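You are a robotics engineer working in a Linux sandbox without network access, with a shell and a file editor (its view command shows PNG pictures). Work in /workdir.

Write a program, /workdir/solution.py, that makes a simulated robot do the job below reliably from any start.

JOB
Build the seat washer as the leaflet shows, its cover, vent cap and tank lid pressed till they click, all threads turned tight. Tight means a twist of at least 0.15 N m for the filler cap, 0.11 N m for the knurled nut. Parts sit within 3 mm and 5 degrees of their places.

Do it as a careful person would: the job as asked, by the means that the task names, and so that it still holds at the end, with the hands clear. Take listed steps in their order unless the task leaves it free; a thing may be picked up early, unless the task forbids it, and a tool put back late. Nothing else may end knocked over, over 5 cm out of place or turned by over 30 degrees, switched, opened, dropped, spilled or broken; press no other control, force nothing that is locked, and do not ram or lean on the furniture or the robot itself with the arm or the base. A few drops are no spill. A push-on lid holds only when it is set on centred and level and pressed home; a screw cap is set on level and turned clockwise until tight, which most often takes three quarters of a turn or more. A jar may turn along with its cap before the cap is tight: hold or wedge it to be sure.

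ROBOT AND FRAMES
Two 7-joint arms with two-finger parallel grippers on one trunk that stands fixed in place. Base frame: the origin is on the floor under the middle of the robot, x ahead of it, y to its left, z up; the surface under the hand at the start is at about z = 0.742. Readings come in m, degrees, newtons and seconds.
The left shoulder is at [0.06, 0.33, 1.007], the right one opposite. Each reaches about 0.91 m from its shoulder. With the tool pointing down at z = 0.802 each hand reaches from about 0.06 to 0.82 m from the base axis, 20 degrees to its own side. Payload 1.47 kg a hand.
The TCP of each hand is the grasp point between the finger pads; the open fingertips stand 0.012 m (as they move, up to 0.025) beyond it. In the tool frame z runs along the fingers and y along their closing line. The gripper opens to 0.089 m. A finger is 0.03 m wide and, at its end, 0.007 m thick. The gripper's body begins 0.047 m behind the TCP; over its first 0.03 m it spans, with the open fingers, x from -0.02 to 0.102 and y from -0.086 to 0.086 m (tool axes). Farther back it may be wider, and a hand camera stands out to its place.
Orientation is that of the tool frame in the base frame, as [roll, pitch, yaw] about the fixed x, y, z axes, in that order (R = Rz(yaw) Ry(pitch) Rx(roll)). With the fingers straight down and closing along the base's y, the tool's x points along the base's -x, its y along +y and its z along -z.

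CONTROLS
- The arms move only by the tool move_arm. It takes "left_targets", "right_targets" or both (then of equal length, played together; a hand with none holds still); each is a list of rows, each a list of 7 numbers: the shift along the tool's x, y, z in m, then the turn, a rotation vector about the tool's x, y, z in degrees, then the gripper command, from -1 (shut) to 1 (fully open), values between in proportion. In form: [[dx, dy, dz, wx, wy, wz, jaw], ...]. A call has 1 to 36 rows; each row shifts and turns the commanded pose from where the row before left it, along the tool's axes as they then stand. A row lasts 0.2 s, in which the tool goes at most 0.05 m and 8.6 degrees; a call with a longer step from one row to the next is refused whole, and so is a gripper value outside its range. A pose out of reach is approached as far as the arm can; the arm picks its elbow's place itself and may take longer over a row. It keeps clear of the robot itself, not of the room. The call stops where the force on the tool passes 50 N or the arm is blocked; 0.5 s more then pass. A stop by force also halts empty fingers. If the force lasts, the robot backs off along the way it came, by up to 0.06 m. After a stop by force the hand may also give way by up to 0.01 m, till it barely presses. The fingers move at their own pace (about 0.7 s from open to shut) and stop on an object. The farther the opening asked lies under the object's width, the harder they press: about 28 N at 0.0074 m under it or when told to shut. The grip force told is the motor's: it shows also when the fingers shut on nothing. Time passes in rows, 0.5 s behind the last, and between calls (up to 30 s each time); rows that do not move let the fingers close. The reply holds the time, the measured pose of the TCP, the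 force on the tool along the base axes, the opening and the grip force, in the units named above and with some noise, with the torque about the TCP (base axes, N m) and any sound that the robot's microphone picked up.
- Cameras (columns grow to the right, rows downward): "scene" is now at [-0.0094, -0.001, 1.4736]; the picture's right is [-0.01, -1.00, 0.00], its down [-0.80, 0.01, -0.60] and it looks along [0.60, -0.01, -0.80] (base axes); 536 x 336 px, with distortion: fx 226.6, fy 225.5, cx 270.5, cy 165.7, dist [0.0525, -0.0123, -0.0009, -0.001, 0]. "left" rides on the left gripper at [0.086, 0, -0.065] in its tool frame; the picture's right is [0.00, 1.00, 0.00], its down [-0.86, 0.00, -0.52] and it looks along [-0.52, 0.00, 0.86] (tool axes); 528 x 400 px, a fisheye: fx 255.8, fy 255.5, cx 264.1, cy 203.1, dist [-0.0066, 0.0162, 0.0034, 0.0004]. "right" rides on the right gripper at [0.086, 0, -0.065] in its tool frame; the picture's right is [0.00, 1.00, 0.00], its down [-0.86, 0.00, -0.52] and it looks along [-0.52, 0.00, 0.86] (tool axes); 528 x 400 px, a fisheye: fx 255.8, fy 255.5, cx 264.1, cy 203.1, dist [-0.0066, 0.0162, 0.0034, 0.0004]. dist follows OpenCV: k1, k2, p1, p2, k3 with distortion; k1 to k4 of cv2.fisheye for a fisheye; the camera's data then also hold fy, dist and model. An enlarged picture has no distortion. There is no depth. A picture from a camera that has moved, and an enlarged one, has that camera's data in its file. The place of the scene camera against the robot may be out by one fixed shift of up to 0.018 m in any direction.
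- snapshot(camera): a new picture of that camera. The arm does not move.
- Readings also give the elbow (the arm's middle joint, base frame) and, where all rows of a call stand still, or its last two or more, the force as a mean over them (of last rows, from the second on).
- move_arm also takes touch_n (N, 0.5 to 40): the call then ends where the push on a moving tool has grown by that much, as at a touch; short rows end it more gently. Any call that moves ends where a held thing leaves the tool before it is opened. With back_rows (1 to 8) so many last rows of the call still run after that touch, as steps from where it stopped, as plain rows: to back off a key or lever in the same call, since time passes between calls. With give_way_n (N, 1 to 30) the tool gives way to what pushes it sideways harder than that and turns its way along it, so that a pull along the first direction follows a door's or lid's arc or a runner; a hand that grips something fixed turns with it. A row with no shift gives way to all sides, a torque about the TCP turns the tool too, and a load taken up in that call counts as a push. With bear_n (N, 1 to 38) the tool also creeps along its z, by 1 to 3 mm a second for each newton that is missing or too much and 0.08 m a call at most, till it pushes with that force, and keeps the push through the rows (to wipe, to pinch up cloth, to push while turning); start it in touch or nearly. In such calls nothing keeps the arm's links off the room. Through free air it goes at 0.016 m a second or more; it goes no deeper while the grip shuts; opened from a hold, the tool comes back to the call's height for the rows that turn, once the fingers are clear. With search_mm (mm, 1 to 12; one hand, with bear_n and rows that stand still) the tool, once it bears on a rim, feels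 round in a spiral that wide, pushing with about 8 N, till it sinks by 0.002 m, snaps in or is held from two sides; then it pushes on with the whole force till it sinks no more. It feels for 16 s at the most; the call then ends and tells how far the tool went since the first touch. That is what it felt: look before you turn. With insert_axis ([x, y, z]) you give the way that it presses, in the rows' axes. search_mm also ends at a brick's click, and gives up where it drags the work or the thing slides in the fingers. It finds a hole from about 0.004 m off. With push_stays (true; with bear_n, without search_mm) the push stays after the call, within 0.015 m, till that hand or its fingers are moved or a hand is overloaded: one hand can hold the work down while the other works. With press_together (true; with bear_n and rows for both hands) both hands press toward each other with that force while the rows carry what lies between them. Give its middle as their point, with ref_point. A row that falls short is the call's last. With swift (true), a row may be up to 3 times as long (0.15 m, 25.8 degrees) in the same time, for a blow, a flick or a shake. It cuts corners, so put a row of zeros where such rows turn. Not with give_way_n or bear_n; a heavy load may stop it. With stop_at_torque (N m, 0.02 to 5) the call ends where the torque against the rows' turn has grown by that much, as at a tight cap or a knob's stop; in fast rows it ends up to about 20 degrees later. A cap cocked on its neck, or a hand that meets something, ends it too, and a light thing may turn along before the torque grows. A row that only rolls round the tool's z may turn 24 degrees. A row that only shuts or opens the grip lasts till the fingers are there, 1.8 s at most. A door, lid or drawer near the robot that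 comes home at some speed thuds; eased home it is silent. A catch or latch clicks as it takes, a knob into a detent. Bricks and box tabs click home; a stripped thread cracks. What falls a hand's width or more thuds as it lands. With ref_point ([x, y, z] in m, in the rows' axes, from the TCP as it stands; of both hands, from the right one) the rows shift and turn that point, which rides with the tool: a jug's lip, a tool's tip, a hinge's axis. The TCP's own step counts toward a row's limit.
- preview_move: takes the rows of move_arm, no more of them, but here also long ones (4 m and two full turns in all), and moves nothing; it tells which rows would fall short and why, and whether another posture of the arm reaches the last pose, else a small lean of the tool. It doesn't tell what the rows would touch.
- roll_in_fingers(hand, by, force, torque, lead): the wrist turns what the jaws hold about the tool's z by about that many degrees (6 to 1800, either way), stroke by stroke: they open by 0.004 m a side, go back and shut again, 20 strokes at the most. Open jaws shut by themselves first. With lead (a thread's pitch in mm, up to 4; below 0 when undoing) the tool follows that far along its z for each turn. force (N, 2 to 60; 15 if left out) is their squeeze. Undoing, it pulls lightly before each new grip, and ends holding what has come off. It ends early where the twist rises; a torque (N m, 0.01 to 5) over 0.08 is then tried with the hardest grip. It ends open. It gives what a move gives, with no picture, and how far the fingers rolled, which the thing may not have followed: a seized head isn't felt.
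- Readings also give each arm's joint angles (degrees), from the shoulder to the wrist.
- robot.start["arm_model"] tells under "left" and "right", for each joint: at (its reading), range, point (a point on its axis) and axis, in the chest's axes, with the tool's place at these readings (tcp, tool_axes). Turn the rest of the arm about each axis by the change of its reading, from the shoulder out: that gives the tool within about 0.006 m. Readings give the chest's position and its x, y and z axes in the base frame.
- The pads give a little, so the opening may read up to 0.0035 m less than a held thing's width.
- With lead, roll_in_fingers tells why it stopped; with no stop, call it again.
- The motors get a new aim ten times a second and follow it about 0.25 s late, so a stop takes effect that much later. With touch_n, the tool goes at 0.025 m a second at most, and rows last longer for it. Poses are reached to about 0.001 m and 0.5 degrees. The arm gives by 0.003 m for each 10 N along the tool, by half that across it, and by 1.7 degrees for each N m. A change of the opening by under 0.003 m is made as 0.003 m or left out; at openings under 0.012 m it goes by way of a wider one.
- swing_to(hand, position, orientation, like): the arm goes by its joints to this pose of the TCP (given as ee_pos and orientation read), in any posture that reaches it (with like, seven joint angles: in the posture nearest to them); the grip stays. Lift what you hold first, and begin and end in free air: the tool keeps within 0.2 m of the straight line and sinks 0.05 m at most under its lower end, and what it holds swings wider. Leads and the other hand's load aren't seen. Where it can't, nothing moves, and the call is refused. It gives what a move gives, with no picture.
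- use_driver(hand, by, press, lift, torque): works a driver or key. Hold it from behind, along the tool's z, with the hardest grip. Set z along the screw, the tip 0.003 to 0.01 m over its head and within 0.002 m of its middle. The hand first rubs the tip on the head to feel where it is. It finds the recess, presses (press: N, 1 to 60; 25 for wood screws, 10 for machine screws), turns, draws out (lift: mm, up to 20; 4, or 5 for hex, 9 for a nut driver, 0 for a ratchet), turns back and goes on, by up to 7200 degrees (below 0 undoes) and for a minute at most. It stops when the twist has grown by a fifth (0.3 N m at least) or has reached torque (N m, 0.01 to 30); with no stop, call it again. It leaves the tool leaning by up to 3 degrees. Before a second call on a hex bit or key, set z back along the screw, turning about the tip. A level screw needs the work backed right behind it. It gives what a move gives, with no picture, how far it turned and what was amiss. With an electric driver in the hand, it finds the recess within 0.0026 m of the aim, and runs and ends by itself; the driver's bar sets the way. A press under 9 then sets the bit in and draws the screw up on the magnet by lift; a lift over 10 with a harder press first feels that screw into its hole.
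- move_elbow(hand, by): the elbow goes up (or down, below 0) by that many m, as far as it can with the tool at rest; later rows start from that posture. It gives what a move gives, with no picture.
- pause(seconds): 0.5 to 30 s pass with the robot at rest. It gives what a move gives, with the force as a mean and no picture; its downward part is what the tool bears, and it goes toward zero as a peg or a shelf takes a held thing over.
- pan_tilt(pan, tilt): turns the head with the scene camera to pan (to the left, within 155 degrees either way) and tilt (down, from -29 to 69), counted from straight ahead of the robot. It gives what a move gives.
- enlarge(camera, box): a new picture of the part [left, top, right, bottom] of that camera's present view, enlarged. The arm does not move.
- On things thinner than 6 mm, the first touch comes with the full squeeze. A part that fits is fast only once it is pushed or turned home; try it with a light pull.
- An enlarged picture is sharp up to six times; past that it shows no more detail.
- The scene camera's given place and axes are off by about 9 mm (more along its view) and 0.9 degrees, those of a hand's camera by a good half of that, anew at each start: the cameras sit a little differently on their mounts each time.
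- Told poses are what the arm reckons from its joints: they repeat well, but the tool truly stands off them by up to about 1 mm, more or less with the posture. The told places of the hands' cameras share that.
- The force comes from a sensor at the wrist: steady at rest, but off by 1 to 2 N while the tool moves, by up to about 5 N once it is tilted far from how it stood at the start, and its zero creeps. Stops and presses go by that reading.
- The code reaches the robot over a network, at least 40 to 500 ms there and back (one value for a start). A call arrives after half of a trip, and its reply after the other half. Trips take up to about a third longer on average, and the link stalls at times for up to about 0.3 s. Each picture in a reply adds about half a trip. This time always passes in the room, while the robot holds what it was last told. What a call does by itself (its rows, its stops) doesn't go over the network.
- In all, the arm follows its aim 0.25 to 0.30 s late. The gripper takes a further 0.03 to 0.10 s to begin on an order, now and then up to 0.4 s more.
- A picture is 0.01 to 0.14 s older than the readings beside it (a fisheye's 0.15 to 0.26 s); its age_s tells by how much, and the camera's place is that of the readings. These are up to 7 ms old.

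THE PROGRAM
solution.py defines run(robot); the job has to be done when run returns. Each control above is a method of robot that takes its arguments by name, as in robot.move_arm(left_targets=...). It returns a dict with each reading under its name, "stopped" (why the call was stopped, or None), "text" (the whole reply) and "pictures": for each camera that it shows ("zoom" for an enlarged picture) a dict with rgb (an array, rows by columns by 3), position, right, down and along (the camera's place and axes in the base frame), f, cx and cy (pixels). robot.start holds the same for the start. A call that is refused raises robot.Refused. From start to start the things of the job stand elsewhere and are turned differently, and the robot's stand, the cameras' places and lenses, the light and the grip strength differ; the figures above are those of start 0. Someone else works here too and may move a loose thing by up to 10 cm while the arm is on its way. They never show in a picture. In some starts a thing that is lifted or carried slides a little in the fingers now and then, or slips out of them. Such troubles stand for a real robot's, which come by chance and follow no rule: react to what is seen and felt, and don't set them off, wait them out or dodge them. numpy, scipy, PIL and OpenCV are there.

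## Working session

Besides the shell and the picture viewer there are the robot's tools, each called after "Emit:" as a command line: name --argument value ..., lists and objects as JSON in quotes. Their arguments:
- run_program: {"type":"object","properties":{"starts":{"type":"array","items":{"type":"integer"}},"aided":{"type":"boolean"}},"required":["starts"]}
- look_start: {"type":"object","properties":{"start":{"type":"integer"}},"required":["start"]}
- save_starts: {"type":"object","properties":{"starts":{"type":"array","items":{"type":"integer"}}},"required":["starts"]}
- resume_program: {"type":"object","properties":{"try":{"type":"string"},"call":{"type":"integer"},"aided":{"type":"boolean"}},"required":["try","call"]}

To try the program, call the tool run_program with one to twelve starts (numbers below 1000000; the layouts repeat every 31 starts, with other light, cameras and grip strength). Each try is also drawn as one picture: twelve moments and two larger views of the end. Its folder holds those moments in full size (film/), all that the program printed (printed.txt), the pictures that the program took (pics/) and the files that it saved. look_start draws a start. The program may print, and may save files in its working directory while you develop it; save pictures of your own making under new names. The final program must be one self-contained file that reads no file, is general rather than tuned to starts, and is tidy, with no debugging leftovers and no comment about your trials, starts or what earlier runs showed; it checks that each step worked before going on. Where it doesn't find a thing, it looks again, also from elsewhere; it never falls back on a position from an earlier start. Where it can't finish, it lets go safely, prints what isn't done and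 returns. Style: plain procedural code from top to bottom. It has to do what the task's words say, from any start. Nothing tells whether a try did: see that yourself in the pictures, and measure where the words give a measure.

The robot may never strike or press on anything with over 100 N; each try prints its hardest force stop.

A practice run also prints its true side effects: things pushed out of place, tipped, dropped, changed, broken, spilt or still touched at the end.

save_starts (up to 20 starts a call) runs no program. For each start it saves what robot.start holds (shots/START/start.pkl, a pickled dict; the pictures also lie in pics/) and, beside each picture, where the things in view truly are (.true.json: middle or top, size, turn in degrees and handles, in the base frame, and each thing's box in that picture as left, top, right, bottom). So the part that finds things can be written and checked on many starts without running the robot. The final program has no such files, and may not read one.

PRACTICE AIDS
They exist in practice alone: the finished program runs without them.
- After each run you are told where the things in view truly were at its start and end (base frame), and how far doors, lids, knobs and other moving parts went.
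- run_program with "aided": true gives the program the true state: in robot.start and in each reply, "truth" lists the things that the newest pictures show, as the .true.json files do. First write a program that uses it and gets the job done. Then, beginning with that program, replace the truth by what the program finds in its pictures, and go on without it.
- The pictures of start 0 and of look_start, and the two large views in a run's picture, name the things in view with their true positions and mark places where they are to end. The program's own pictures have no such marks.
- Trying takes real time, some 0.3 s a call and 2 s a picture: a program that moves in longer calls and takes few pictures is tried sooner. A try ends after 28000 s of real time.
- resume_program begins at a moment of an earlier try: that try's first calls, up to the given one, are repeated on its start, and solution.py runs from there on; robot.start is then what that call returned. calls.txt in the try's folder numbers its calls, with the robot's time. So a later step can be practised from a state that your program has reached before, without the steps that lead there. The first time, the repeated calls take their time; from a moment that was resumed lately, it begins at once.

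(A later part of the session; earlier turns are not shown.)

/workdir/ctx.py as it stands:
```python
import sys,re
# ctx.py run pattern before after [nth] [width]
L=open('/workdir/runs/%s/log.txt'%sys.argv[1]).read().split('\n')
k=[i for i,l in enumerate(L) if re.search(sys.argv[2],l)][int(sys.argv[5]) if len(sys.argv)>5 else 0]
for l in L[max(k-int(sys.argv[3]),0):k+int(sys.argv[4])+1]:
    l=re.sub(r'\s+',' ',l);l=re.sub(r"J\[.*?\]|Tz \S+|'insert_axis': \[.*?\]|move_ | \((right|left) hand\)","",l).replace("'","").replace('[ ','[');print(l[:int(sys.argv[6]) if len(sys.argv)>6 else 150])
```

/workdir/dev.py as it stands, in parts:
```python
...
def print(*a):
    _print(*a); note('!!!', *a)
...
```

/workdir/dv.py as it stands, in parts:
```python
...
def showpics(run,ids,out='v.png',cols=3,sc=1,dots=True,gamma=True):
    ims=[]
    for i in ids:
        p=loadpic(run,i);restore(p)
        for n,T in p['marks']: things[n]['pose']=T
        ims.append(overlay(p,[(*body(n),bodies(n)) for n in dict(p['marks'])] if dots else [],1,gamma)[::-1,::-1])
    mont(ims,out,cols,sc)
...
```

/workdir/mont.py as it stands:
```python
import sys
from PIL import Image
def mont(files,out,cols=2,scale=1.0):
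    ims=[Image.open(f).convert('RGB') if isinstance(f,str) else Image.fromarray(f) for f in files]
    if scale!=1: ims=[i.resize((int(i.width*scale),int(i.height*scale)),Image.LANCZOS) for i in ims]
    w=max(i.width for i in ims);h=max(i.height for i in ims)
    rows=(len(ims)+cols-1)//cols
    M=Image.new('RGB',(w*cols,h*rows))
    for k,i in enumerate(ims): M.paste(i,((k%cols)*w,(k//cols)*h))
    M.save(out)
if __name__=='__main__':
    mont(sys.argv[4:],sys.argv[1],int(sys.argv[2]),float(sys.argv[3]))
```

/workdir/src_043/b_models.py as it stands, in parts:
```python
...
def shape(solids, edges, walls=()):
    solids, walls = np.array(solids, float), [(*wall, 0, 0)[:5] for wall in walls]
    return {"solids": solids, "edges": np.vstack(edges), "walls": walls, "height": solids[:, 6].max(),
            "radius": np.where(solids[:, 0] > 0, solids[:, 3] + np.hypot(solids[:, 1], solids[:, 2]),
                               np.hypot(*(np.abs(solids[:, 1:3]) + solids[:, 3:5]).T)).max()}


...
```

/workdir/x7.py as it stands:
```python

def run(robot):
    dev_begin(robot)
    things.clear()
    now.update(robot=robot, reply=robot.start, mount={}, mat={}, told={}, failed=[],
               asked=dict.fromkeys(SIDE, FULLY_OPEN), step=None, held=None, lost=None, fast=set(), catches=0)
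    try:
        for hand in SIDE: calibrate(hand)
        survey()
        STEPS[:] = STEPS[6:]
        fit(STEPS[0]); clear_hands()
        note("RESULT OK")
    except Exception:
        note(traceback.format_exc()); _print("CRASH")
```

Emit:
run_program --starts '[126,66,68,101,74,16,49,82,24,57,36,71]' --aided true

```text
start 126: the program ran to its end; ended at 188 s after 95 calls; force stops 0; side effects: none; picture: runs/044_start126/film.png
truly, at the start (base frame, m): washer base middle [0.645, -0.09, 0.766], turned -90.0 degrees; tank seal middle [0.753, -0.149, 0.746], turned -122.0 degrees; tank seal middle [0.507, 0.052, 0.746], turned -47.0 degrees; clean tank middle [0.757, 0.236, 0.799], turned 122.0 degrees; strainer middle [0.443, 0.19, 0.753], turned -23.0 degrees; waste tank middle [0.671, -0.373, 0.79], turned 179.0 degrees; float middle [0.451, -0.39, 0.751], turned -82.0 degrees; motor boot middle [0.59, 0.094, 0.76], turned 91.0 degrees; motor middle [0.552, 0.179, 0.782], turned -123.0 degrees; impeller middle [0.768, -0.014, 0.748], turned 71.0 degrees; foam filter middle [0.512, -0.019, 0.751], turned 7.0 degrees; brush nozzle middle [0.528, -0.121, 0.786], turned -141.0 degrees; filler cap middle [0.7, 0.095, 0.754], turned -113.0 degrees; tank lid middle [0.551, -0.292, 0.756], turned -58.0 degrees; knurled nut middle [0.405, -0.227, 0.748], turned -130.0 degrees; motor cover middle [0.776, -0.292, 0.771], turned 54.0 degrees
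truly, at the end (base frame, m): washer base middle [0.645, -0.09, 0.766], turned -90.0 degrees; tank seal middle [0.753, -0.149, 0.746], turned -122.0 degrees; tank seal middle [0.507, 0.052, 0.746], turned -47.0 degrees; clean tank middle [0.757, 0.236, 0.799], turned 122.0 degrees; strainer middle [0.443, 0.19, 0.753], turned -23.0 degrees; waste tank middle [0.671, -0.373, 0.79], turned 179.0 degrees; float middle [0.451, -0.39, 0.751], turned -82.0 degrees; motor boot middle [0.59, 0.094, 0.76], turned 91.0 degrees; motor middle [0.552, 0.179, 0.782], turned -123.0 degrees; impeller middle [0.768, -0.014, 0.748], turned 71.0 degrees; foam filter middle [0.512, -0.019, 0.751], turned 7.0 degrees; brush nozzle middle [0.528, -0.121, 0.786], turned -141.0 degrees; filler cap middle [0.7, 0.095, 0.754], turned -113.0 degrees; tank lid middle [0.551, -0.292, 0.756], turned -58.0 degrees; knurled nut middle [0.405, -0.227, 0.748], turned -130.0 degrees; motor cover middle [0.645, -0.09, 0.818], turned 151.0 degrees

start 66: the program ran to its end; ended at 123 s after 58 calls; force stops 0; side effects: none; picture: runs/044_start66/film.png
truly, at the start (base frame, m): washer base middle [0.645, -0.04, 0.766], turned -90.0 degrees; tank seal middle [0.755, 0.02, 0.746], turned 50.0 degrees; tank seal middle [0.721, 0.158, 0.746], turned -119.0 degrees; clean tank middle [0.478, 0.303, 0.799], turned -112.0 degrees; strainer middle [0.661, 0.133, 0.753], turned -41.0 degrees; waste tank middle [0.778, -0.291, 0.79], turned -111.0 degrees; float middle [0.59, -0.225, 0.751], turned 144.0 degrees; motor boot middle [0.57, 0.191, 0.76], turned -127.0 degrees; motor middle [0.541, 0.041, 0.782], turned -100.0 degrees; impeller middle [0.478, 0.038, 0.748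], turned 166.0 degrees; foam filter middle [0.512, -0.076, 0.751], turned 139.0 degrees; brush nozzle middle [0.757, -0.136, 0.786], turned -107.0 degrees; filler cap middle [0.726, 0.239, 0.754], turned 103.0 degrees; tank lid middle [0.599, -0.304, 0.756], turned -107.0 degrees; knurled nut middle [0.459, 0.16, 0.748], turned -23.0 degrees; motor cover middle [0.477, -0.171, 0.771], turned -165.0 degrees
truly, at the end (base frame, m): washer base middle [0.645, -0.04, 0.766], turned -90.0 degrees; tank seal middle [0.755, 0.02, 0.746], turned 50.0 degrees; tank seal middle [0.721, 0.158, 0.746], turned -119.0 degrees; clean tank middle [0.478, 0.303, 0.799], turned -112.0 degrees; strainer middle [0.661, 0.133, 0.753], turned -41.0 degrees; waste tank middle [0.778, -0.291, 0.79], turned -111.0 degrees; float middle [0.59, -0.225, 0.751], turned 144.0 degrees; motor boot middle [0.57, 0.191, 0.76], turned -127.0 degrees; motor middle [0.541, 0.041, 0.782], turned -100.0 degrees; impeller middle [0.478, 0.038, 0.748], turned 166.0 degrees; foam filter middle [0.512, -0.076, 0.751], turned 139.0 degrees; brush nozzle middle [0.757, -0.136, 0.786], turned -107.0 degrees; filler cap middle [0.726, 0.239, 0.754], turned 103.0 degrees; tank lid middle [0.599, -0.304, 0.756], turned -107.0 degrees; knurled nut middle [0.459, 0.16, 0.748], turned -23.0 degrees; motor cover middle [0.645, -0.04, 0.818], turned 180.0 degrees

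start 68: the program ran to its end; ended at 118 s after 58 calls; force stops 0; side effects: none; picture: runs/044_start68/film.png
truly, at the start (base frame, m): washer base middle [0.678, 0.074, 0.766], turned -92.0 degrees; tank seal middle [0.505, 0.205, 0.746], turned -68.0 degrees; tank seal middle [0.621, 0.274, 0.746], turned -178.0 degrees; clean tank middle [0.706, 0.325, 0.799], turned 60.0 degrees; strainer middle [0.545, 0.256, 0.753], turned -97.0 degrees; waste tank middle [0.821, -0.208, 0.79], turned 93.0 degrees; float middle [0.535, 0.07, 0.751], turned -8.0 degrees; motor boot middle [0.507, 0.138, 0.76], turned 111.0 degrees; motor middle [0.517, 0.32, 0.782], turned 86.0 degrees; impeller middle [0.541, 0.384, 0.748], turned -103.0 degrees; foam filter middle [0.56, -0.063, 0.751], turned 176.0 degrees; brush nozzle middle [0.811, -0.087, 0.786], turned -179.0 degrees; filler cap middle [0.802, 0.234, 0.754], turned -9.0 degrees; tank lid middle [0.667, -0.18, 0.756], turned 167.0 degrees; knurled nut middle [0.493, -0.1, 0.748], turned 122.0 degrees; motor cover middle [0.484, 0.007, 0.771], turned 179.0 degrees
truly, at the end (base frame, m): washer base middle [0.678, 0.074, 0.766], turned -92.0 degrees; tank seal middle [0.505, 0.205, 0.746], turned -68.0 degrees; tank seal middle [0.621, 0.274, 0.746], turned -178.0 degrees; clean tank middle [0.706, 0.325, 0.799], turned 60.0 degrees; strainer middle [0.545, 0.256, 0.753], turned -97.0 degrees; waste tank middle [0.821, -0.208, 0.79], turned 93.0 degrees; float middle [0.535, 0.07, 0.751], turned -8.0 degrees; motor boot middle [0.507, 0.138, 0.76], turned 111.0 degrees; motor middle [0.517, 0.32, 0.782], turned 86.0 degrees; impeller middle [0.541, 0.384, 0.748], turned -103.0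 degrees; foam filter middle [0.56, -0.063, 0.751], turned 176.0 degrees; brush nozzle middle [0.811, -0.087, 0.786], turned -179.0 degrees; filler cap middle [0.802, 0.234, 0.754], turned -9.0 degrees; tank lid middle [0.667, -0.18, 0.756], turned 167.0 degrees; knurled nut middle [0.493, -0.1, 0.748], turned 122.0 degrees; motor cover middle [0.678, 0.074, 0.818], turned -133.0 degrees

start 101: the program ran to its end; ended at 119 s after 57 calls; force stops 0; side effects: none; picture: runs/044_start101/film.png
truly, at the start (base frame, m): washer base middle [0.612, -0.136, 0.766], turned -88.0 degrees; tank seal middle [0.434, -0.034, 0.746], turned 165.0 degrees; tank seal middle [0.424, 0.171, 0.746], turned -108.0 degrees; clean tank middle [0.669, 0.136, 0.799], turned 91.0 degrees; strainer middle [0.444, 0.054, 0.753], turned -62.0 degrees; waste tank middle [0.711, -0.4, 0.79], turned 79.0 degrees; float middle [0.725, -0.156, 0.751], turned 115.0 degrees; motor boot middle [0.494, -0.213, 0.76], turned -100.0 degrees; motor middle [0.49, 0.133, 0.782], turned 23.0 degrees; impeller middle [0.496, -0.131, 0.748], turned -95.0 degrees; foam filter middle [0.413, -0.245, 0.751], turned 15.0 degrees; brush nozzle middle [0.645, -0.335, 0.791], turned 0.0 degrees; filler cap middle [0.663, 0.044, 0.754], turned -96.0 degrees; tank lid middle [0.554, -0.416, 0.756], turned 100.0 degrees; knurled nut middle [0.464, -0.322, 0.748], turned -179.0 degrees; motor cover middle [0.365, 0.022, 0.771], turned 88.0 degrees
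truly, at the end (base frame, m): washer base middle [0.612, -0.136, 0.766], turned -88.0 degrees; tank seal middle [0.434, -0.034, 0.746], turned 165.0 degrees; tank seal middle [0.424, 0.171, 0.746], turned -108.0 degrees; clean tank middle [0.669, 0.136, 0.799], turned 91.0 degrees; strainer middle [0.444, 0.054, 0.753], turned -62.0 degrees; waste tank middle [0.711, -0.4, 0.79], turned 79.0 degrees; float middle [0.725, -0.156, 0.751], turned 115.0 degrees; motor boot middle [0.494, -0.213, 0.76], turned -100.0 degrees; motor middle [0.49, 0.133, 0.782], turned 23.0 degrees; impeller middle [0.496, -0.131, 0.748], turned -95.0 degrees; foam filter middle [0.413, -0.245, 0.751], turned 15.0 degrees; brush nozzle middle [0.645, -0.335, 0.791], turned 0.0 degrees; filler cap middle [0.663, 0.044, 0.754], turned -96.0 degrees; tank lid middle [0.554, -0.416, 0.756], turned 100.0 degrees; knurled nut middle [0.464, -0.322, 0.748], turned -179.0 degrees; motor cover middle [0.612, -0.136, 0.818], turned -117.0 degrees

start 74: the program ran to its end; ended at 110 s after 57 calls; force stops 0; side effects: none; picture: runs/044_start74/film.png
truly, at the start (base frame, m): washer base middle [0.667, -0.067, 0.766], turned 107.0 degrees; tank seal middle [0.436, 0.074, 0.746], turned -25.0 degrees; tank seal middle [0.606, 0.291, 0.746], turned -109.0 degrees; clean tank middle [0.709, 0.274, 0.799], turned 129.0 degrees; strainer middle [0.576, 0.148, 0.753], turned 42.0 degrees; waste tank middle [0.71, -0.32, 0.79], turned -90.0 degrees; motor boot middle [0.544, 0.242, 0.76], turned 64.0 degrees; motor middle [0.457, 0.255, 0.782], turned 5.0 degrees; impeller middle [0.464, 0.139, 0.748], turned -98.0 degrees; foam filter middle [0.515, -0.194, 0.751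], turned -91.0 degrees; brush nozzle middle [0.431, -0.213, 0.786], turned 88.0 degrees; filler cap middle [0.725, 0.171, 0.754], turned -9.0 degrees; tank lid middle [0.554, -0.323, 0.756], turned 101.0 degrees; knurled nut middle [0.754, -0.256, 0.748], turned 112.0 degrees; motor cover middle [0.508, -0.036, 0.771], turned -85.0 degrees; vent cap middle [0.447, -0.321, 0.753], turned -161.0 degrees
truly, at the end (base frame, m): washer base middle [0.667, -0.067, 0.766], turned 107.0 degrees; tank seal middle [0.436, 0.074, 0.746], turned -25.0 degrees; tank seal middle [0.606, 0.291, 0.746], turned -109.0 degrees; clean tank middle [0.709, 0.274, 0.799], turned 129.0 degrees; strainer middle [0.576, 0.148, 0.753], turned 42.0 degrees; waste tank middle [0.71, -0.32, 0.79], turned -90.0 degrees; float middle [0.804, -0.366, 0.751], turned 42.0 degrees; motor boot middle [0.544, 0.242, 0.76], turned 64.0 degrees; motor middle [0.457, 0.255, 0.782], turned 5.0 degrees; impeller middle [0.464, 0.139, 0.748], turned -98.0 degrees; foam filter middle [0.515, -0.194, 0.751], turned -91.0 degrees; brush nozzle middle [0.431, -0.213, 0.786], turned 88.0 degrees; filler cap middle [0.725, 0.171, 0.754], turned -9.0 degrees; tank lid middle [0.554, -0.323, 0.756], turned 101.0 degrees; knurled nut middle [0.754, -0.256, 0.748], turned 112.0 degrees; motor cover middle [0.667, -0.067, 0.818], turned -87.0 degrees

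start 16: the program ran to its end; ended at 148 s after 72 calls; force stops 0; side effects: none; picture: runs/044_start16/film.png
truly, at the start (base frame, m): washer base middle [0.648, -0.153, 0.766], turned -86.0 degrees; tank seal middle [0.424, -0.136, 0.746], turned -85.0 degrees; clean tank middle [0.684, 0.099, 0.799], turned -35.0 degrees; strainer middle [0.776, 0.172, 0.753], turned 86.0 degrees; waste tank middle [0.806, -0.432, 0.79], turned 79.0 degrees; float middle [0.498, -0.163, 0.751], turned -98.0 degrees; motor boot middle [0.523, 0.186, 0.76], turned 45.0 degrees; motor middle [0.769, -0.013, 0.782], turned 54.0 degrees; impeller middle [0.467, -0.032, 0.748], turned -108.0 degrees; foam filter middle [0.482, -0.246, 0.751], turned 87.0 degrees; brush nozzle middle [0.715, -0.363, 0.786], turned -2.0 degrees; filler cap middle [0.555, 0.068, 0.754], turned 85.0 degrees; tank lid middle [0.611, -0.449, 0.756], turned 17.0 degrees; knurled nut middle [0.513, -0.089, 0.748], turned -177.0 degrees; motor cover middle [0.705, -0.451, 0.771], turned -86.0 degrees; vent cap middle [0.461, -0.427, 0.753], turned -164.0 degrees
truly, at the end (base frame, m): washer base middle [0.648, -0.153, 0.766], turned -86.0 degrees; tank seal middle [0.424, -0.136, 0.746], turned -85.0 degrees; tank seal middle [0.806, 0.061, 0.746], turned -159.0 degrees; clean tank middle [0.684, 0.099, 0.799], turned -35.0 degrees; strainer middle [0.776, 0.172, 0.753], turned 86.0 degrees; waste tank middle [0.806, -0.432, 0.79], turned 79.0 degrees; float middle [0.498, -0.163, 0.751], turned -98.0 degrees; motor boot middle [0.523, 0.186, 0.76], turned 45.0 degrees; motor middle [0.769, -0.013, 0.782], turned 54.0 degrees; impeller middle [0.467, -0.032, 0.748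], turned -108.0 degrees; foam filter middle [0.482, -0.246, 0.751], turned 87.0 degrees; brush nozzle middle [0.715, -0.363, 0.786], turned -2.0 degrees; filler cap middle [0.555, 0.068, 0.754], turned 85.0 degrees; tank lid middle [0.611, -0.449, 0.756], turned 17.0 degrees; knurled nut middle [0.513, -0.089, 0.748], turned -177.0 degrees; motor cover middle [0.648, -0.153, 0.818], turned -161.0 degrees

start 49: the program ran to its end; ended at 155 s after 85 calls; force stops 0; side effects: none; picture: runs/044_start49/film.png
truly, at the start (base frame, m): washer base middle [0.698, -0.021, 0.766], turned -91.0 degrees; tank seal middle [0.728, 0.153, 0.746], turned 142.0 degrees; tank seal middle [0.459, 0.13, 0.746], turned -177.0 degrees; clean tank middle [0.754, 0.273, 0.799], turned 139.0 degrees; strainer middle [0.5, 0.071, 0.753], turned -150.0 degrees; waste tank middle [0.835, -0.349, 0.79], turned -124.0 degrees; float middle [0.536, -0.317, 0.751], turned 52.0 degrees; motor boot middle [0.635, 0.185, 0.76], turned 166.0 degrees; motor middle [0.552, 0.197, 0.782], turned 138.0 degrees; impeller middle [0.476, -0.047, 0.748], turned 88.0 degrees; foam filter middle [0.579, 0.063, 0.751], turned -8.0 degrees; brush nozzle middle [0.793, -0.207, 0.786], turned -79.0 degrees; filler cap middle [0.694, -0.212, 0.754], turned -125.0 degrees; tank lid middle [0.71, -0.305, 0.756], turned 93.0 degrees; knurled nut middle [0.808, 0.146, 0.748], turned -4.0 degrees; motor cover middle [0.537, -0.128, 0.771], turned -11.0 degrees
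truly, at the end (base frame, m): washer base middle [0.698, -0.021, 0.766], turned -91.0 degrees; tank seal middle [0.728, 0.153, 0.746], turned 142.0 degrees; tank seal middle [0.459, 0.13, 0.746], turned -177.0 degrees; clean tank middle [0.754, 0.273, 0.799], turned 139.0 degrees; strainer middle [0.5, 0.071, 0.753], turned -150.0 degrees; waste tank middle [0.835, -0.349, 0.79], turned -124.0 degrees; float middle [0.536, -0.317, 0.751], turned 52.0 degrees; motor boot middle [0.635, 0.185, 0.76], turned 166.0 degrees; motor middle [0.552, 0.197, 0.782], turned 138.0 degrees; impeller middle [0.476, -0.047, 0.748], turned 88.0 degrees; foam filter middle [0.579, 0.063, 0.751], turned -8.0 degrees; brush nozzle middle [0.793, -0.207, 0.786], turned -79.0 degrees; filler cap middle [0.694, -0.212, 0.754], turned -125.0 degrees; tank lid middle [0.71, -0.305, 0.756], turned 93.0 degrees; knurled nut middle [0.808, 0.146, 0.748], turned -4.0 degrees; motor cover middle [0.698, -0.021, 0.818], turned 164.0 degrees
cover: the base isn't where it was

start 82: the program ran to its end; ended at 167 s after 85 calls; force stops 0; side effects: none; picture: runs/044_start82/film.png
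truly, at the start (base frame, m): washer base middle [0.695, -0.09, 0.766], turned -90.0 degrees; tank seal middle [0.58, -0.037, 0.746], turned 7.0 degrees; tank seal middle [0.504, 0.066, 0.746], turned 28.0 degrees; clean tank middle [0.645, 0.237, 0.799], turned -9.0 degrees; strainer middle [0.718, 0.108, 0.753], turned -74.0 degrees; waste tank middle [0.746, -0.406, 0.79], turned 133.0 degrees; float middle [0.585, -0.381, 0.751], turned -37.0 degrees; motor boot middle [0.658, 0.116, 0.76], turned -169.0 degrees; motor middle [0.485, 0.134, 0.782], turned 2.0 degrees; impeller middle [0.544, -0.182, 0.748], turned 176.0 degrees; foam filter middle [0.507, -0.111, 0.751], turned -115.0 degrees; brush nozzle middle [0.811, 0.009, 0.786], turned 104.0 degrees; filler cap middle [0.552, 0.142, 0.754], turned -60.0 degrees; tank lid middle [0.849, -0.386, 0.756], turned 175.0 degrees; knurled nut middle [0.493, -0.324, 0.748], turned 173.0 degrees; motor cover middle [0.622, -0.284, 0.771], turned 114.0 degrees
truly, at the end (base frame, m): washer base middle [0.695, -0.09, 0.766], turned -90.0 degrees; tank seal middle [0.58, -0.037, 0.746], turned 7.0 degrees; tank seal middle [0.504, 0.066, 0.746], turned 28.0 degrees; clean tank middle [0.645, 0.237, 0.799], turned -9.0 degrees; strainer middle [0.718, 0.108, 0.753], turned -74.0 degrees; waste tank middle [0.746, -0.406, 0.79], turned 133.0 degrees; float middle [0.585, -0.381, 0.751], turned -37.0 degrees; motor boot middle [0.658, 0.116, 0.76], turned -169.0 degrees; motor middle [0.485, 0.134, 0.782], turned 2.0 degrees; impeller middle [0.544, -0.182, 0.748], turned 176.0 degrees; foam filter middle [0.507, -0.111, 0.751], turned -115.0 degrees; brush nozzle middle [0.811, 0.009, 0.786], turned 104.0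 degrees; filler cap middle [0.552, 0.142, 0.754], turned -60.0 degrees; tank lid middle [0.849, -0.386, 0.756], turned 175.0 degrees; knurled nut middle [0.493, -0.324, 0.748], turned 173.0 degrees; motor cover middle [0.695, -0.09, 0.818], turned 149.0 degrees
cover: the base isn't where it was

start 24: the program ran to its end; ended at 115 s after 57 calls; force stops 0; side effects: none; picture: runs/044_start24/film.png
truly, at the start (base frame, m): washer base middle [0.626, -0.041, 0.766], turned -90.0 degrees; tank seal middle [0.529, 0.289, 0.746], turned 71.0 degrees; tank seal middle [0.674, 0.143, 0.746], turned 164.0 degrees; clean tank middle [0.712, 0.298, 0.799], turned 179.0 degrees; strainer middle [0.745, 0.135, 0.753], turned -122.0 degrees; waste tank middle [0.757, -0.343, 0.79], turned 29.0 degrees; float middle [0.431, -0.23, 0.751], turned 146.0 degrees; motor boot middle [0.461, 0.16, 0.76], turned 146.0 degrees; motor middle [0.742, 0.067, 0.782], turned -46.0 degrees; impeller middle [0.433, 0.028, 0.748], turned -49.0 degrees; foam filter middle [0.749, -0.153, 0.751], turned -133.0 degrees; brush nozzle middle [0.485, -0.259, 0.786], turned 74.0 degrees; filler cap middle [0.6, 0.164, 0.754], turned -59.0 degrees; tank lid middle [0.584, -0.263, 0.756], turned 148.0 degrees; knurled nut middle [0.541, 0.157, 0.748], turned 21.0 degrees; motor cover middle [0.447, -0.139, 0.771], turned 30.0 degrees
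truly, at the end (base frame, m): washer base middle [0.626, -0.041, 0.766], turned -90.0 degrees; tank seal middle [0.529, 0.289, 0.746], turned 71.0 degrees; tank seal middle [0.674, 0.143, 0.746], turned 164.0 degrees; clean tank middle [0.712, 0.298, 0.799], turned 179.0 degrees; strainer middle [0.745, 0.135, 0.753], turned -122.0 degrees; waste tank middle [0.757, -0.343, 0.79], turned 29.0 degrees; float middle [0.431, -0.23, 0.751], turned 146.0 degrees; motor boot middle [0.461, 0.16, 0.76], turned 146.0 degrees; motor middle [0.742, 0.067, 0.782], turned -46.0 degrees; impeller middle [0.433, 0.028, 0.748], turned -49.0 degrees; foam filter middle [0.749, -0.153, 0.751], turned -133.0 degrees; brush nozzle middle [0.485, -0.259, 0.786], turned 74.0 degrees; filler cap middle [0.6, 0.164, 0.754], turned -59.0 degrees; tank lid middle [0.584, -0.263, 0.756], turned 148.0 degrees; knurled nut middle [0.541, 0.157, 0.748], turned 21.0 degrees; motor cover middle [0.626, -0.041, 0.818], turned 150.0 degrees

start 57: the program ran to its end; ended at 240 s after 97 calls; force stops 0; side effects: none; picture: runs/044_start57/film.png
truly, at the start (base frame, m): washer base middle [0.645, -0.14, 0.766], turned -90.0 degrees; tank seal middle [0.684, 0.095, 0.746], turned 70.0 degrees; tank seal middle [0.773, 0.034, 0.746], turned 88.0 degrees; clean tank middle [0.782, 0.138, 0.799], turned 116.0 degrees; strainer middle [0.597, 0.1, 0.753], turned 176.0 degrees; waste tank middle [0.724, -0.377, 0.79], turned 121.0 degrees; float middle [0.517, -0.173, 0.751], turned 94.0 degrees; motor boot middle [0.522, 0.071, 0.76], turned 22.0 degrees; motor middle [0.535, -0.105, 0.782], turned -93.0 degrees; impeller middle [0.525, -0.027, 0.748], turned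 -88.0 degrees; foam filter middle [0.452, -0.153, 0.751], turned -108.0 degrees; brush nozzle middle [0.758, -0.167, 0.786], turned 55.0 degrees; filler cap middle [0.471, 0.155, 0.754], turned -101.0 degrees; tank lid middle [0.584, -0.457, 0.756], turned -89.0 degrees; knurled nut middle [0.627, -0.351, 0.748], turned 74.0 degrees; motor cover middle [0.55, -0.341, 0.771], turned -107.0 degrees
truly, at the end (base frame, m): washer base middle [0.645, -0.14, 0.766], turned -90.0 degrees; tank seal middle [0.684, 0.095, 0.746], turned 70.0 degrees; tank seal middle [0.773, 0.034, 0.746], turned 88.0 degrees; clean tank middle [0.782, 0.138, 0.799], turned 116.0 degrees; strainer middle [0.597, 0.1, 0.753], turned 176.0 degrees; waste tank middle [0.724, -0.377, 0.79], turned 121.0 degrees; float middle [0.517, -0.173, 0.751], turned 94.0 degrees; motor boot middle [0.522, 0.071, 0.76], turned 22.0 degrees; motor middle [0.535, -0.105, 0.782], turned -93.0 degrees; impeller middle [0.525, -0.027, 0.748], turned -88.0 degrees; foam filter middle [0.452, -0.153, 0.751], turned -108.0 degrees; brush nozzle middle [0.758, -0.167, 0.786], turned 55.0 degrees; filler cap middle [0.471, 0.155, 0.754], turned -101.0 degrees; tank lid middle [0.584, -0.457, 0.756], turned -89.0 degrees; knurled nut middle [0.627, -0.351, 0.748], turned 74.0 degrees; motor cover middle [0.645, -0.14, 0.818], turned 91.0 degrees
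cover: it doesn't sit right

start 36: the program ran to its end; ended at 114 s after 57 calls; force stops 0; side effects: none; picture: runs/044_start36/film.png
truly, at the start (base frame, m): washer base middle [0.688, -0.183, 0.766], turned -4.0 degrees; tank seal middle [0.549, 0.045, 0.746], turned 57.0 degrees; tank seal middle [0.665, 0.199, 0.746], turned 1.0 degrees; clean tank middle [0.618, 0.049, 0.799], turned -4.0 degrees; strainer middle [0.695, 0.012, 0.753], turned -21.0 degrees; waste tank middle [0.809, -0.367, 0.79], turned -177.0 degrees; float middle [0.48, -0.353, 0.751], turned -175.0 degrees; motor boot middle [0.518, 0.121, 0.76], turned 157.0 degrees; motor middle [0.495, 0.007, 0.782], turned -174.0 degrees; impeller middle [0.488, -0.061, 0.748], turned -147.0 degrees; foam filter middle [0.486, -0.143, 0.751], turned -69.0 degrees; brush nozzle middle [0.75, -0.041, 0.786], turned 83.0 degrees; filler cap middle [0.759, 0.098, 0.754], turned -156.0 degrees; tank lid middle [0.664, -0.385, 0.756], turned 11.0 degrees; knurled nut middle [0.754, 0.16, 0.748], turned -29.0 degrees; motor cover middle [0.536, -0.412, 0.771], turned -7.0 degrees
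truly, at the end (base frame, m): washer base middle [0.688, -0.183, 0.766], turned -4.0 degrees; tank seal middle [0.549, 0.045, 0.746], turned 57.0 degrees; tank seal middle [0.665, 0.199, 0.746], turned 1.0 degrees; clean tank middle [0.618, 0.049, 0.799], turned -4.0 degrees; strainer middle [0.695, 0.012, 0.753], turned -21.0 degrees; waste tank middle [0.809, -0.367, 0.79], turned -177.0 degrees; float middle [0.48, -0.353, 0.751], turned -175.0 degrees; motor boot middle [0.518, 0.121, 0.76], turned 157.0 degrees; motor middle [0.495, 0.007, 0.782], turned -174.0 degrees; impeller middle [0.488, -0.061, 0.748], turned -147.0 degrees; foam filter middle [0.486, -0.143, 0.751], turned -69.0 degrees; brush nozzle middle [0.75, -0.041, 0.786], turned 83.0 degrees; filler cap middle [0.759, 0.098, 0.754], turned -156.0 degrees; tank lid middle [0.664, -0.385, 0.756], turned 11.0 degrees; knurled nut middle [0.754, 0.16, 0.748], turned -29.0 degrees; motor cover middle [0.688, -0.183, 0.818], turned -123.0 degrees

start 71: the program ran to its end; ended at 134 s after 58 calls; force stops 0; side effects: none; picture: runs/044_start71/film.png
truly, at the start (base frame, m): washer base middle [0.683, 0.057, 0.766], turned -89.0 degrees; tank seal middle [0.763, 0.334, 0.746], turned -25.0 degrees; tank seal middle [0.469, 0.214, 0.746], turned -154.0 degrees; clean tank middle [0.678, 0.329, 0.799], turned -83.0 degrees; strainer middle [0.796, 0.204, 0.753], turned 27.0 degrees; waste tank middle [0.74, -0.205, 0.79], turned 180.0 degrees; float middle [0.494, -0.133, 0.751], turned 13.0 degrees; motor boot middle [0.491, 0.083, 0.76], turned 174.0 degrees; motor middle [0.589, 0.343, 0.782], turned -83.0 degrees; impeller middle [0.816, 0.012, 0.748], turned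 99.0 degrees; foam filter middle [0.57, -0.124, 0.751], turned -106.0 degrees; brush nozzle middle [0.807, -0.129, 0.786], turned -67.0 degrees; filler cap middle [0.659, 0.248, 0.754], turned 44.0 degrees; tank lid middle [0.645, -0.261, 0.756], turned 12.0 degrees; knurled nut middle [0.571, 0.177, 0.748], turned 34.0 degrees; motor cover middle [0.524, -0.009, 0.771], turned -15.0 degrees
truly, at the end (base frame, m): washer base middle [0.683, 0.057, 0.766], turned -89.0 degrees; tank seal middle [0.469, 0.214, 0.746], turned -154.0 degrees; clean tank middle [0.678, 0.329, 0.799], turned -83.0 degrees; strainer middle [0.796, 0.204, 0.753], turned 27.0 degrees; waste tank middle [0.74, -0.205, 0.79], turned 180.0 degrees; float middle [0.494, -0.133, 0.751], turned 13.0 degrees; motor boot middle [0.491, 0.083, 0.76], turned 174.0 degrees; motor middle [0.589, 0.343, 0.782], turned -83.0 degrees; impeller middle [0.816, 0.012, 0.748], turned 99.0 degrees; foam filter middle [0.57, -0.124, 0.751], turned -106.0 degrees; brush nozzle middle [0.807, -0.129, 0.786], turned -67.0 degrees; filler cap middle [0.659, 0.248, 0.754], turned 44.0 degrees; tank lid middle [0.645, -0.261, 0.756], turned 12.0 degrees; knurled nut middle [0.571, 0.177, 0.748], turned 34.0 degrees; motor cover middle [0.683, 0.057, 0.818], turned 166.0 degrees; vent cap middle [0.531, -0.209, 0.753], turned -160.0 degrees
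```

```bash
cd /workdir; for d in runs/044_*; do echo "== $d"; awk '/checkpoint cover/,0' $d/log.txt | grep -E "PLAN|move.*J\[.*|!!!|washer|held c|out of reach|seated|SEEK" | grep -vE "g (7|6)[0-9.]* 0" | sed 's/F \[[^]]*\] Tz [-0-9.]*//; s/stopped in row.*//; s/tilt 0.[0-9] yaw.*//; s/ r\[.*//; s/{.*}//' | tr -s ' ' | cut -c1-120 | head -12; done
```

```text
== runs/044_start101
PLAN cover final 17 right pinch 58 back 0 tilt 60 from [370. -31. 771.] roll 33 to [ 611. -136. 766.] roll 62
#38 83s move_ R 18 [607.7, -141.2, 964.2] g 58.0 27.7 J[25, 9, -19, 123, 88, 48, -120] 
 washer 0.89 91 d[ 0.34 -2.02 -0.41]
 held cover 0.68 d[-0.01 -0.43 -0.04]
#42 92s move_ R 23 [608.2, -143.6, 850.5] g 58.0 27.8 J[26, 23, -21, 123, 103, 53, -138] 
 washer 0.93 170 d[0.41 0.55 0.12]
 seated cover 0.83 d[1.21 2.92 0.56]
 washer 0.85 223 d[ 0.21 -0.4 0.01]
 seated cover 0.73 d[0.06 0.13 1.06]
== runs/044_start126
PLAN cover RELAY 40 right pinch 58 back 0 tilt 75 from [ 747. -335. 771.] roll 45 to [427. 28. 742.] roll -88
#61 124s move_ R 18 [416.7, 31.2, 915.7] g 55.9 15.2 J[63, 17, 8, 128, -86, 78, 144] 
#62 129s move_ R 23 [416.1, 31.1, 815.6] g 55.9 15.7 J[64, 32, 8, 124, -90, 78, 155] 
 held cover 0.73 d[-0.17 0.01 -0.06]
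#65 134s move_ R 13 [416.5, 30.8, 784.9] g 55.9 16.3 J[64, 37, 7, 122, -91, 78, 158] 
PLAN cover final 4 right pinch 58 back 0 tilt 0 from [427. 28. 742.] roll 1 to [646. -90. 766.] roll -7
#78 158s move_ R 11 [646.2, -89.6, 975.7] g 57.7 18.8 J[27, 34, -6, 68, 4, 78, 5] 
 washer 0.93 276 d[-0.54 0.41 0.19]
 held cover 0.77 d[-0.27 0.02 0.68]
#82 168s move_ R 23 [647.5, -89.0, 862.8] g 57.7 18.2 J[28, 39, -8, 80, 6, 63, 4] 
 washer 0.99 226 d[-0.22 -0.12 0.08]
 seated cover 0.77 d[0.33 0.39 0.58]
== runs/044_start16
PLAN cover RELAY 35 right pinch 58 back 30 tilt 60 from [ 707. -504. 771.] roll 91 to [449. 152. 742.] roll -60
#38 79s move_ R 20 [431.3, 148.7, 945.5] g 58.0 25.5 J[55, 14, 9, 118, -90, 46, 122] 
#39 84s move_ R 22 [430.8, 148.0, 848.8] g 58.0 25.5 J[56, 26, 8, 118, -101, 48, 136] 
 held cover 0.83 d[ 0.1 -0.24 -0.29]
#42 89s move_ R 13 [432.8, 148.6, 818.0] g 58.0 25.7 J[57, 30, 8, 116, -104, 48, 140] 
PLAN cover final 5 right pinch 58 back 0 tilt 0 from [449. 152. 742.] roll -11 to [ 647. -153. 766.] roll 2
#55 116s move_ R 14 [646.4, -153.1, 975.4] g 58.0 25.2 J[25, 29, -11, 77, 5, 75, -6] 
 washer 0.9 272 d[ 0.22 -0.42 0.87]
 held cover 0.67 d[ 0.39 -0.04 -0.21]
#59 126s move_ R 23 [647.1, -152.9, 863.5] g 58.0 25.4 J[24, 34, -10, 88, 6, 59, -6] 
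 washer 0.97 224 d[0.48 0.24 0.94]
 seated cover 0.75 d[0.66 0.6 0.62]
== runs/044_start24
PLAN cover final 17 right pinch 58 back 0 tilt 75 from [ 403. -165. 771.] roll 3 to [628. -42. 766.] roll -79
#38 80s move_ R 19 [622.2, -37.5, 962.3] g 57.6 22.4 J[47, 28, -1, 104, -87, 70, 129] 
 washer 0.95 37 d[-1.65 -0.04 -0.36]
 held cover 0.87 d[-0.11 0.39 -0.07]
#42 90s move_ R 23 [620.4, -37.7, 849.5] g 57.6 22.4 J[48, 40, -1, 102, -91, 69, 141] 
 washer 1.0 72 d[-0.22 0.23 -0.07]
 seated cover 0.87 d[0.1 0.23 0.58]
 washer 0.9 238 d[ 1.03 -0.53 0.38]
 seated cover 0.85 d[0.84 0.42 0.76]
== runs/044_start36
PLAN cover final 25 right pinch 58 back 0 tilt 75 from [ 486. -405. 771.] roll 2 to [ 690. -183. 766.] roll 63
#38 80s move_ R 20 [686.2, -188.7, 962.9] g 57.6 21.3 J[-17, 22, 18, 113, 98, 52, -134] 
 washer 0.69 36 d[-1.16 -0.22 -0.11]
 held cover 0.77 d[ 0.47 0.42 -0.05]
#42 90s move_ R 23 [684.3, -188.8, 849.1] g 57.6 22.5 J[-16, 36, 16, 110, 103, 52, -148] 
 washer 0.97 72 d[-0.1 -0.09 0.17]
 seated cover 0.85 d[0.16 0.04 1.38]
 washer 0.82 227 d[0.59 0.58 0.47]
 seated cover 0.76 d[0.28 0.8 1.46]
== runs/044_start49
PLAN cover final 21 right pinch 58 back 0 tilt 75 from [ 486. -117. 771.] roll -29 to [698. -20. 766.] roll -59
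#38 73s move_ R 17 [691.2, -18.2, 961.3] g 57.5 20.0 J[56, 33, -22, 99, -95, 44, 131] 
 washer 1.0 13 d[-0.01 0.1 -0.16]
!!! cover: the base isn't where it was
#43 85s move_ R 26 [550.6, -20.5, 853.8] g 57.5 20.2 J[68, 30, -18, 121, -98, 58, 151] 
 held cover 0.83 d[ 0.04 0.09 -0.42]
#46 90s move_ R 13 [551.8, -20.9, 822.3] g 57.5 20.4 J[67, 35, -17, 119, -99, 58, 154] 
SEEK base
PLAN cover final 10 right pinch 58 back 0 tilt 8 from [557. -23. 742.] roll -3 to [698. -20. 766.] roll 3
#68 124s move_ R 9 [697.5, -20.3, 977.4] g 57.5 17.9 J[26, 48, 0, 47, 1, 78, -3] 
 washer 0.9 229 d[0.16 0.11 1.05]
 held cover 0.8 d[ 0.05 -0.12 0.33]
== runs/044_start57
PLAN cover final 17 right pinch 58 back 0 tilt 60 from [ 565. -290. 771.] roll -87 to [ 645. -139. 766.] roll 60
#38 92s move_ R 29 [640.7, -145.5, 963.9] g 57.2 16.7 J[8, 13, -1, 118, 87, 44, -119] 
 washer 0.72 90 d[-0.46 -0.82 -0.13]
 held cover 0.44 d[3.33 0.56 3.3 ]
#42 108s move_ R 23 [636.7, -151.8, 848.3] g 57.2 16.4 J[8, 26, -4, 118, 101, 49, -138] 
 washer 0.73 155 d[ 0.21 -0.12 -0.19]
 seated cover 0 d[-0.7 0.7 1.5]
 washer 0.85 150 d[ 0.18 0.66 -0.44]
 seated cover 0 d[0.7 0.7 1.5]
!!! cover: it doesn't sit right
SEEK cover
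PLAN cover final 15 right pinch 58 back 0 tilt 45 from [691. -58. 818.] roll 54 to [ 645. -140. 766.] roll -77
== runs/044_start66
PLAN cover final 15 left pinch 58 back 0 tilt 60 from [ 526. -158. 771.] roll -102 to [644. -40. 766.] roll 44
#39 88s move_ L 29 [637.4, -40.2, 963.9] g 58.0 27.3 J[97, 53, -68, 112, 23, 1, 36] 
 washer 0.93 107 d[ 0.73 -0.16 -0.93]
 held cover 0.71 d[-0.32 -0.66 0.43]
#43 97s move_ L 23 [637.4, -40.0, 849.6] g 58.0 27.2 J[90, 64, -58, 111, 27, -9, 41] 
 washer 0.99 107 d[-0.37 -0.02 -0.96]
 seated cover 0.87 d[ 0.79 -0.86 0.57]
 washer 0.94 238 d[ 0.61 -0.79 -0.57]
 seated cover 0.8 d[ 0.73 -0.35 1.29]
== runs/044_start68
PLAN cover final 15 left pinch 58 back 0 tilt 60 from [484. 59. 771.] roll -42 to [676. 74. 766.] roll 50
#39 82s move_ L 23 [670.2, 71.8, 964.0] g 57.7 27.8 J[80, 34, -62, 111, -62, 13, 105] 
 washer 0.98 96 d[0.05 0.15 0.22]
 held cover 0.72 d[-0.16 -0.24 0.13]
#43 92s move_ L 23 [671.0, 71.7, 850.8] g 57.7 27.6 J[81, 56, -66, 109, -65, -1, 126] 
 washer 0.98 133 d[ 0.3 -0.34 -0.02]
 seated cover 0.84 d[ 0.1 -0.6 0.78]
 washer 0.89 238 d[0.7 0.66 0.8 ]
 seated cover 0.88 d[ 0.59 -0.07 0.84]
== runs/044_start71
PLAN cover final 18 right pinch 58 back 0 tilt 75 from [473. 5. 771.] roll -43 to [682. 57. 766.] roll -63
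#38 86s move_ R 17 [675.0, 59.7, 962.4] g 57.6 19.3 J[69, 41, -33, 90, -80, 42, 124] 
 washer 0.95 41 d[ 0.09 -0. -0.61]
 held cover 0.88 d[-0.15 0.18 -0.19]
#42 97s move_ R 23 [675.2, 59.6, 848.6] g 57.6 19.4 J[69, 55, -34, 87, -83, 40, 137] 
 washer 0.98 61 d[-0.07 0.21 -0.38]
 seated cover 0.88 d[-0.27 0.44 0.77]
 washer 0.87 236 d[1.62 0.04 0.96]
 seated cover 0.77 d[0.51 0.33 1.39]
== runs/044_start74
PLAN cover final 15 right pinch 58 back 0 tilt 45 from [504. 17. 771.] roll 84 to [667. -67. 766.] roll -95
#38 78s move_ R 31 [668.3, -73.6, 965.7] g 58.0 25.4 J[-11, 36, 29, 83, 33, 60, 84] 
 washer 0.92 170 d[-0.34 -0.57 0.1 ]
 held cover 0.9 d[-0.02 0.18 0.23]
#42 87s move_ R 23 [667.6, -73.8, 855.6] g 58.0 24.8 J[-10, 44, 28, 88, 34, 51, 76] 
 washer 0.94 102 d[-0.31 -0.03 0.31]
 seated cover 0.8 d[ 0.17 -0.47 1.33]
 washer 0.95 249 d[0.31 0.36 0.19]
 seated cover 0.88 d[ 0.61 -0.31 0.95]
== runs/044_start82
PLAN cover final 29 right pinch 58 back 0 tilt 75 from [ 643. -331. 771.] roll 100 to [695. -89. 766.] roll -71
#38 80s move_ R 27 [688.4, -84.2, 963.2] g 57.7 22.0 J[94, 95, -90, 103, 44, 26, 53] 
 washer 0.85 26 d[-0.02 0.78 0.13]
!!! cover: the base isn't where it was
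#43 92s move_ R 26 [510.2, -8.0, 855.2] g 57.7 21.3 J[127, 88, -71, 134, 28, 1, 74] 
 held cover 0.85 d[ 0.14 -0.2 -0.2 ]
#46 97s move_ R 13 [510.0, -7.7, 823.8] g 57.7 21.8 J[126, 90, -70, 134, 17, 0, 87] 
SEEK base
PLAN cover final 7 right pinch 58 back 0 tilt 0 from [517. -9. 742.] roll 0 to [695. -89. 766.] roll -6
#68 137s move_ R 10 [695.1, -89.2, 976.1] g 57.7 22.3 J[22, 50, -3, 42, 2, 88, 5] 
 washer 0.94 278 d[ 0.06 -0.32 0.67]
 held cover 0.74 d[ 0.03 -0.04 0.43]
```

```bash
cd /workdir; python3 ctx.py 044_start57 'checkpoint cover' 0 62 0 170; python3 ctx.py 044_start101 'checkpoint cover' 0 34 0 170 | tail -22; python3 - <<'E'
exec(open('/workdir/dv.py').read())
import cv2,numpy as np
ims=[]
for r,i in (('044_start57',40),('044_start57',46),('044_start101',40)):
    try:
        showpics(r,[i],cols=1,sc=0.9); ims.append(cv2.imread('v.png'))
    except Exception as e: print(r,e)
h=min(i.shape[0] for i in ims)
cv2.imwrite('v.png',np.hstack([i[:h] for i in ims]))
E
```

```text
=== checkpoint cover call 28
PLAN cover final 17 right pinch 58 back 0 tilt 60 from [565. -290. 771.] roll -87 to [645. -139. 766.] roll 60
#29 67s swing R 0 [541.2, -370.5, 992.0] F [1.4, 0.3, 0.6]  g 88.4 0.0  
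#30 69s R 3 [541.3, -370.7, 991.9] F [1.4, -0.2, 0.6]  g 72.4 0.1 
#31 picture right
#32 72s R 5 [540.7, -370.5, 872.2] F [1.1, -0.3, 0.3]  g 72.4 0.0 
#33 75s R 11 {touch_n: 5} [540.9, -370.9, 830.2] F [1.5, -0.4, 0.4]  g 72.4 0.2  
#34 picture right
 sight cover 0.87 d[0.92 -0.71 0.52] r[0.25 -0.08 -0.46] [565.68 -290.66 771.42] tilt 90.3 yaw 72.8
 ends [95.3, 16.2, 37.9, 21.8]
 true-minus-mine cover [-0.5 -0.6 -0.2] true [0.55, -0.341, 0.771] tilt 90 yaw -107.0
#35 80s R 15 {touch_n: 5} [541.6, -370.5, 778.5] F [1.5, -0.4, 0.5]  g 72.4 0.3  
#36 83s R 5 [541.6, -370.6, 778.5] F [1.0, -0.3, 0.6]  g 58.0 21.6 
#37 85s R 5 [541.5, -370.9, 808.7] F [1.5, -0.3, 0.0]  g 58.0 22.0 
#38 92s R 29 [640.7, -145.5, 963.9] F [2.2, -0.8, 0.0]  g 57.2 16.7  
#39 94s R 7 {touch_n: 5} [640.5, -145.4, 944.0] F [2.3, -0.8, 0.3]  g 57.2 17.1 
#40 picture right
 washer 0.72 90 d[-0.46 -0.82 -0.13] r[-0.04 0.03 0.14] [644.11 -140.06 741.87] tilt 0.0 yaw -90.0
 held cover 0.44 d[3.33 0.56 3.3 ] r[-0.09 -1.52 -0.65]
 true-minus-mine cover [21.9 35.9 12.2] true [0.669, -0.098, 0.926] tilt 55 yaw -135.0
#41 102s R 5 {touch_n: 5} [637.4, -151.8, 936.5] F [2.4, -0.8, 0.0]  g 57.2 16.7 
#42 108s R 23 {touch_n: 3} [636.7, -151.8, 848.3] F [1.9, -0.9, 1.0]  g 57.2 16.4  
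#43 110s R 6 {bear_n: 10, } [636.4, -152.3, 834.7] F [2.4, -1.0, 1.3]  g 57.2 16.5 
 pressed cover [d[-0.85 0.16 -13.02] r[0.06 -0.04 -0. ]]
#44 112s R 3 [636.5, -152.3, 834.7] F [2.3, -1.0, 1.2]  g 66.4 0.1 
#45 114s R 6 [635.7, -151.6, 872.4] F [2.1, -1.1, 0.9]  g 66.4 0.0 
#46 picture right
 washer 0.73 155 d[0.21 -0.12 -0.19] r[0.03 0.04 -0.02] [644.33 -140.18 741.81] tilt 0.0 yaw -90.0
 sight cover 0 d[0. 0. 0.] r[0. 0. -0.] [643.64 -139.5 767.31] tilt 0.0 yaw 60.0
 askew cover 0 [643.64 -139.5 767.31] tilt 0.0 yaw 60.0
 seated cover 0 d[-0.7 0.7 1.5] r[0. 0. -0.]
#47 120s R 12 [629.0, -139.0, 942.4] F [-1.1, -1.0, -0.4]  g 66.4 0.0  
#48 picture right
#49 124s R 12 [635.9, -152.1, 872.2] F [1.9, -0.7, 0.6]  g 66.4 0.1  
 washer 0.85 150 d[0.18 0.66 -0.44] r[0.14 0. -0.09] [644.51 -139.53 741.56] tilt 0.1 yaw -90.1
 sight cover 0 d[0. 0. 0.] r[0. -0. -0.] [645.21 -138.89 767.06] tilt 0.1 yaw 60.0
 askew cover 0 [645.21 -138.89 767.06] tilt 0.1 yaw 60.0
 seated cover 0 d[0.7 0.7 1.5] r[0. -0. -0.]
!!! cover: it doesnt sit right
#50 127s R 6 [635.8, -151.3, 991.6] F [2.5, -0.7, 0.4]  g 66.4 0.1 
SEEK cover
#51 131s swing R 0 [597.6, -139.2, 1016.6] F [-0.3, 0.0, -0.2]  g 66.4 0.2  
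#52 133s R 3 [597.4, -139.0, 1016.3] F [-0.1, 0.0, -0.2]  g 88.8 0.1 
#53 picture right
#54 136s swing R 0 [497.5, -49.3, 1016.5] F [-0.5, -0.3, 0.0]  g 88.8 0.1  
#55 139s R 3 [497.5, -49.3, 1016.5] F [-0.4, -0.2, -0.2]  g 88.8 0.1 
#56 picture right
#57 141s swing R 0 [672.5, -230.3, 1016.5] F [-0.4, -0.2, -0.4]  g 88.8 0.0  
#58 143s R 3 [672.1, -228.8, 1016.8] F [-0.1, -0.1, -0.1]  g 88.8 0.0 
#59 picture right
 search cover 3 0.10 [745.1 -47.79 770.9 ] tilt 90.0 yaw -90.0
#60 147s swing R 0 [617.1, -87.8, 1016.7] F [-0.3, 0.2, 0.1]  g 88.8 0.1  
#61 148s R 3 [617.4, -88.0, 1016.7] F [-0.2, -0.4, -0.3]  g 88.8 0.1 
#62 picture right
#63 150s swing R 0 [517.1, 2.2, 1016.5] F [-0.5, 0.1, 0.0]  g 88.8 0.0  
#64 152s R 3 [517.6, 1.9, 1016.5] F [-0.3, -0.2, -0.5]  g 88.8 0.0 
#65 picture right
#66 155s swing R 0 [671.1, -177.1, 1016.5] F [-0.4, -0.1, -0.2]  g 88.8 0.1  
#67 158s R 3 [671.8, -178.1, 1016.4] F [-0.3, -0.1, -0.1]  g 88.8 0.0 
#68 picture right
 fallen cover [665. -88. 812.] 0.75 [691.48 -58. 818.39] tilt 89.8 yaw 61.7
 sought cover [691.48 -58. 818.39] tilt 89.8 yaw 61.7
 true-minus-mine cover [0.7 -1.1 -0.6] true [0.666, -0.104, 0.818] tilt 90 yaw 150.0
#36 77s R 5 [367.2, 53.2, 778.3] F [0.8, 0.0, -0.2]  g 58.0 27.2 
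#37 78s R 5 [366.9, 53.2, 808.3] F [0.8, -0.1, -1.2]  g 58.0 27.6 
#38 83s R 18 [607.7, -141.2, 964.2] F [-0.9, 0.8, 0.5]  g 58.0 27.7  
#39 85s R 7 {touch_n: 5} [607.4, -141.5, 944.2] F [-0.8, 0.7, 0.5]  g 58.0 27.2 
#40 picture right
 washer 0.89 91 d[0.34 -2.02 -0.41] r[-0.13 0.03 0.17] [611.27 -137.6 741.59] tilt 0.1 yaw -87.7
 held cover 0.68 d[-0.01 -0.43 -0.04] r[0.05 0.02 0.35]
 true-minus-mine cover [0.6 0.6 1. ] true [0.611, -0.135, 0.913] tilt 0 yaw -118.0
#41 87s R 4 {touch_n: 5} [608.1, -143.3, 937.2] F [-1.0, 0.8, 0.5]  g 58.0 27.4 
#42 92s R 23 {touch_n: 3} [608.2, -143.6, 850.5] F [-0.7, 1.4, 1.8]  g 58.0 27.8  stopped in row 23: TOUCH 
#43 94s R 6 {bear_n: 10, } [608.7, -143.8, 850.1] F [-2.9, 1.8, 9.5]  g 58.0 26.8 
 pressed cover [d[0.63 0. 0.35] r[0.34 -0.05 0. ]]
#44 97s R 3 [608.6, -143.9, 850.5] F [-0.7, 0.9, 1.1]  g 66.1 0.1 
#45 99s R 6 [607.6, -144.3, 883.6] F [-0.8, 0.9, 0.9]  g 66.1 0.0 
#46 picture right
 washer 0.93 170 d[0.41 0.55 0.12] r[-0.2 0.02 0.16] [611.69 -137.05 742.12] tilt 0.2 yaw -87.5
 sight cover 0.83 d[0.51 2.91 -0.94] r[1.72 -0.46 0. ] [612.9 -134.04 766.68] tilt 1.6 yaw 62.0
 askew cover 0 [612.9 -134.04 766.68] tilt 1.6 yaw 62.0
 seated cover 0.83 d[1.21 2.92 0.56] r[1.72 -0.46 0. ]
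 true-minus-mine cover [-0.5 -0.6 0.3] true [0.612, -0.136, 0.819] tilt 0 yaw -117.0
#47 102s R 6 [607.5, -144.8, 991.5] F [-1.0, 0.9, 1.0]  g 66.1 0.1 
#48 105s swing R 0 [612.1, -137.5, 992.1] F [0.1, 0.4, 0.0]  g 66.1 0.1  
```

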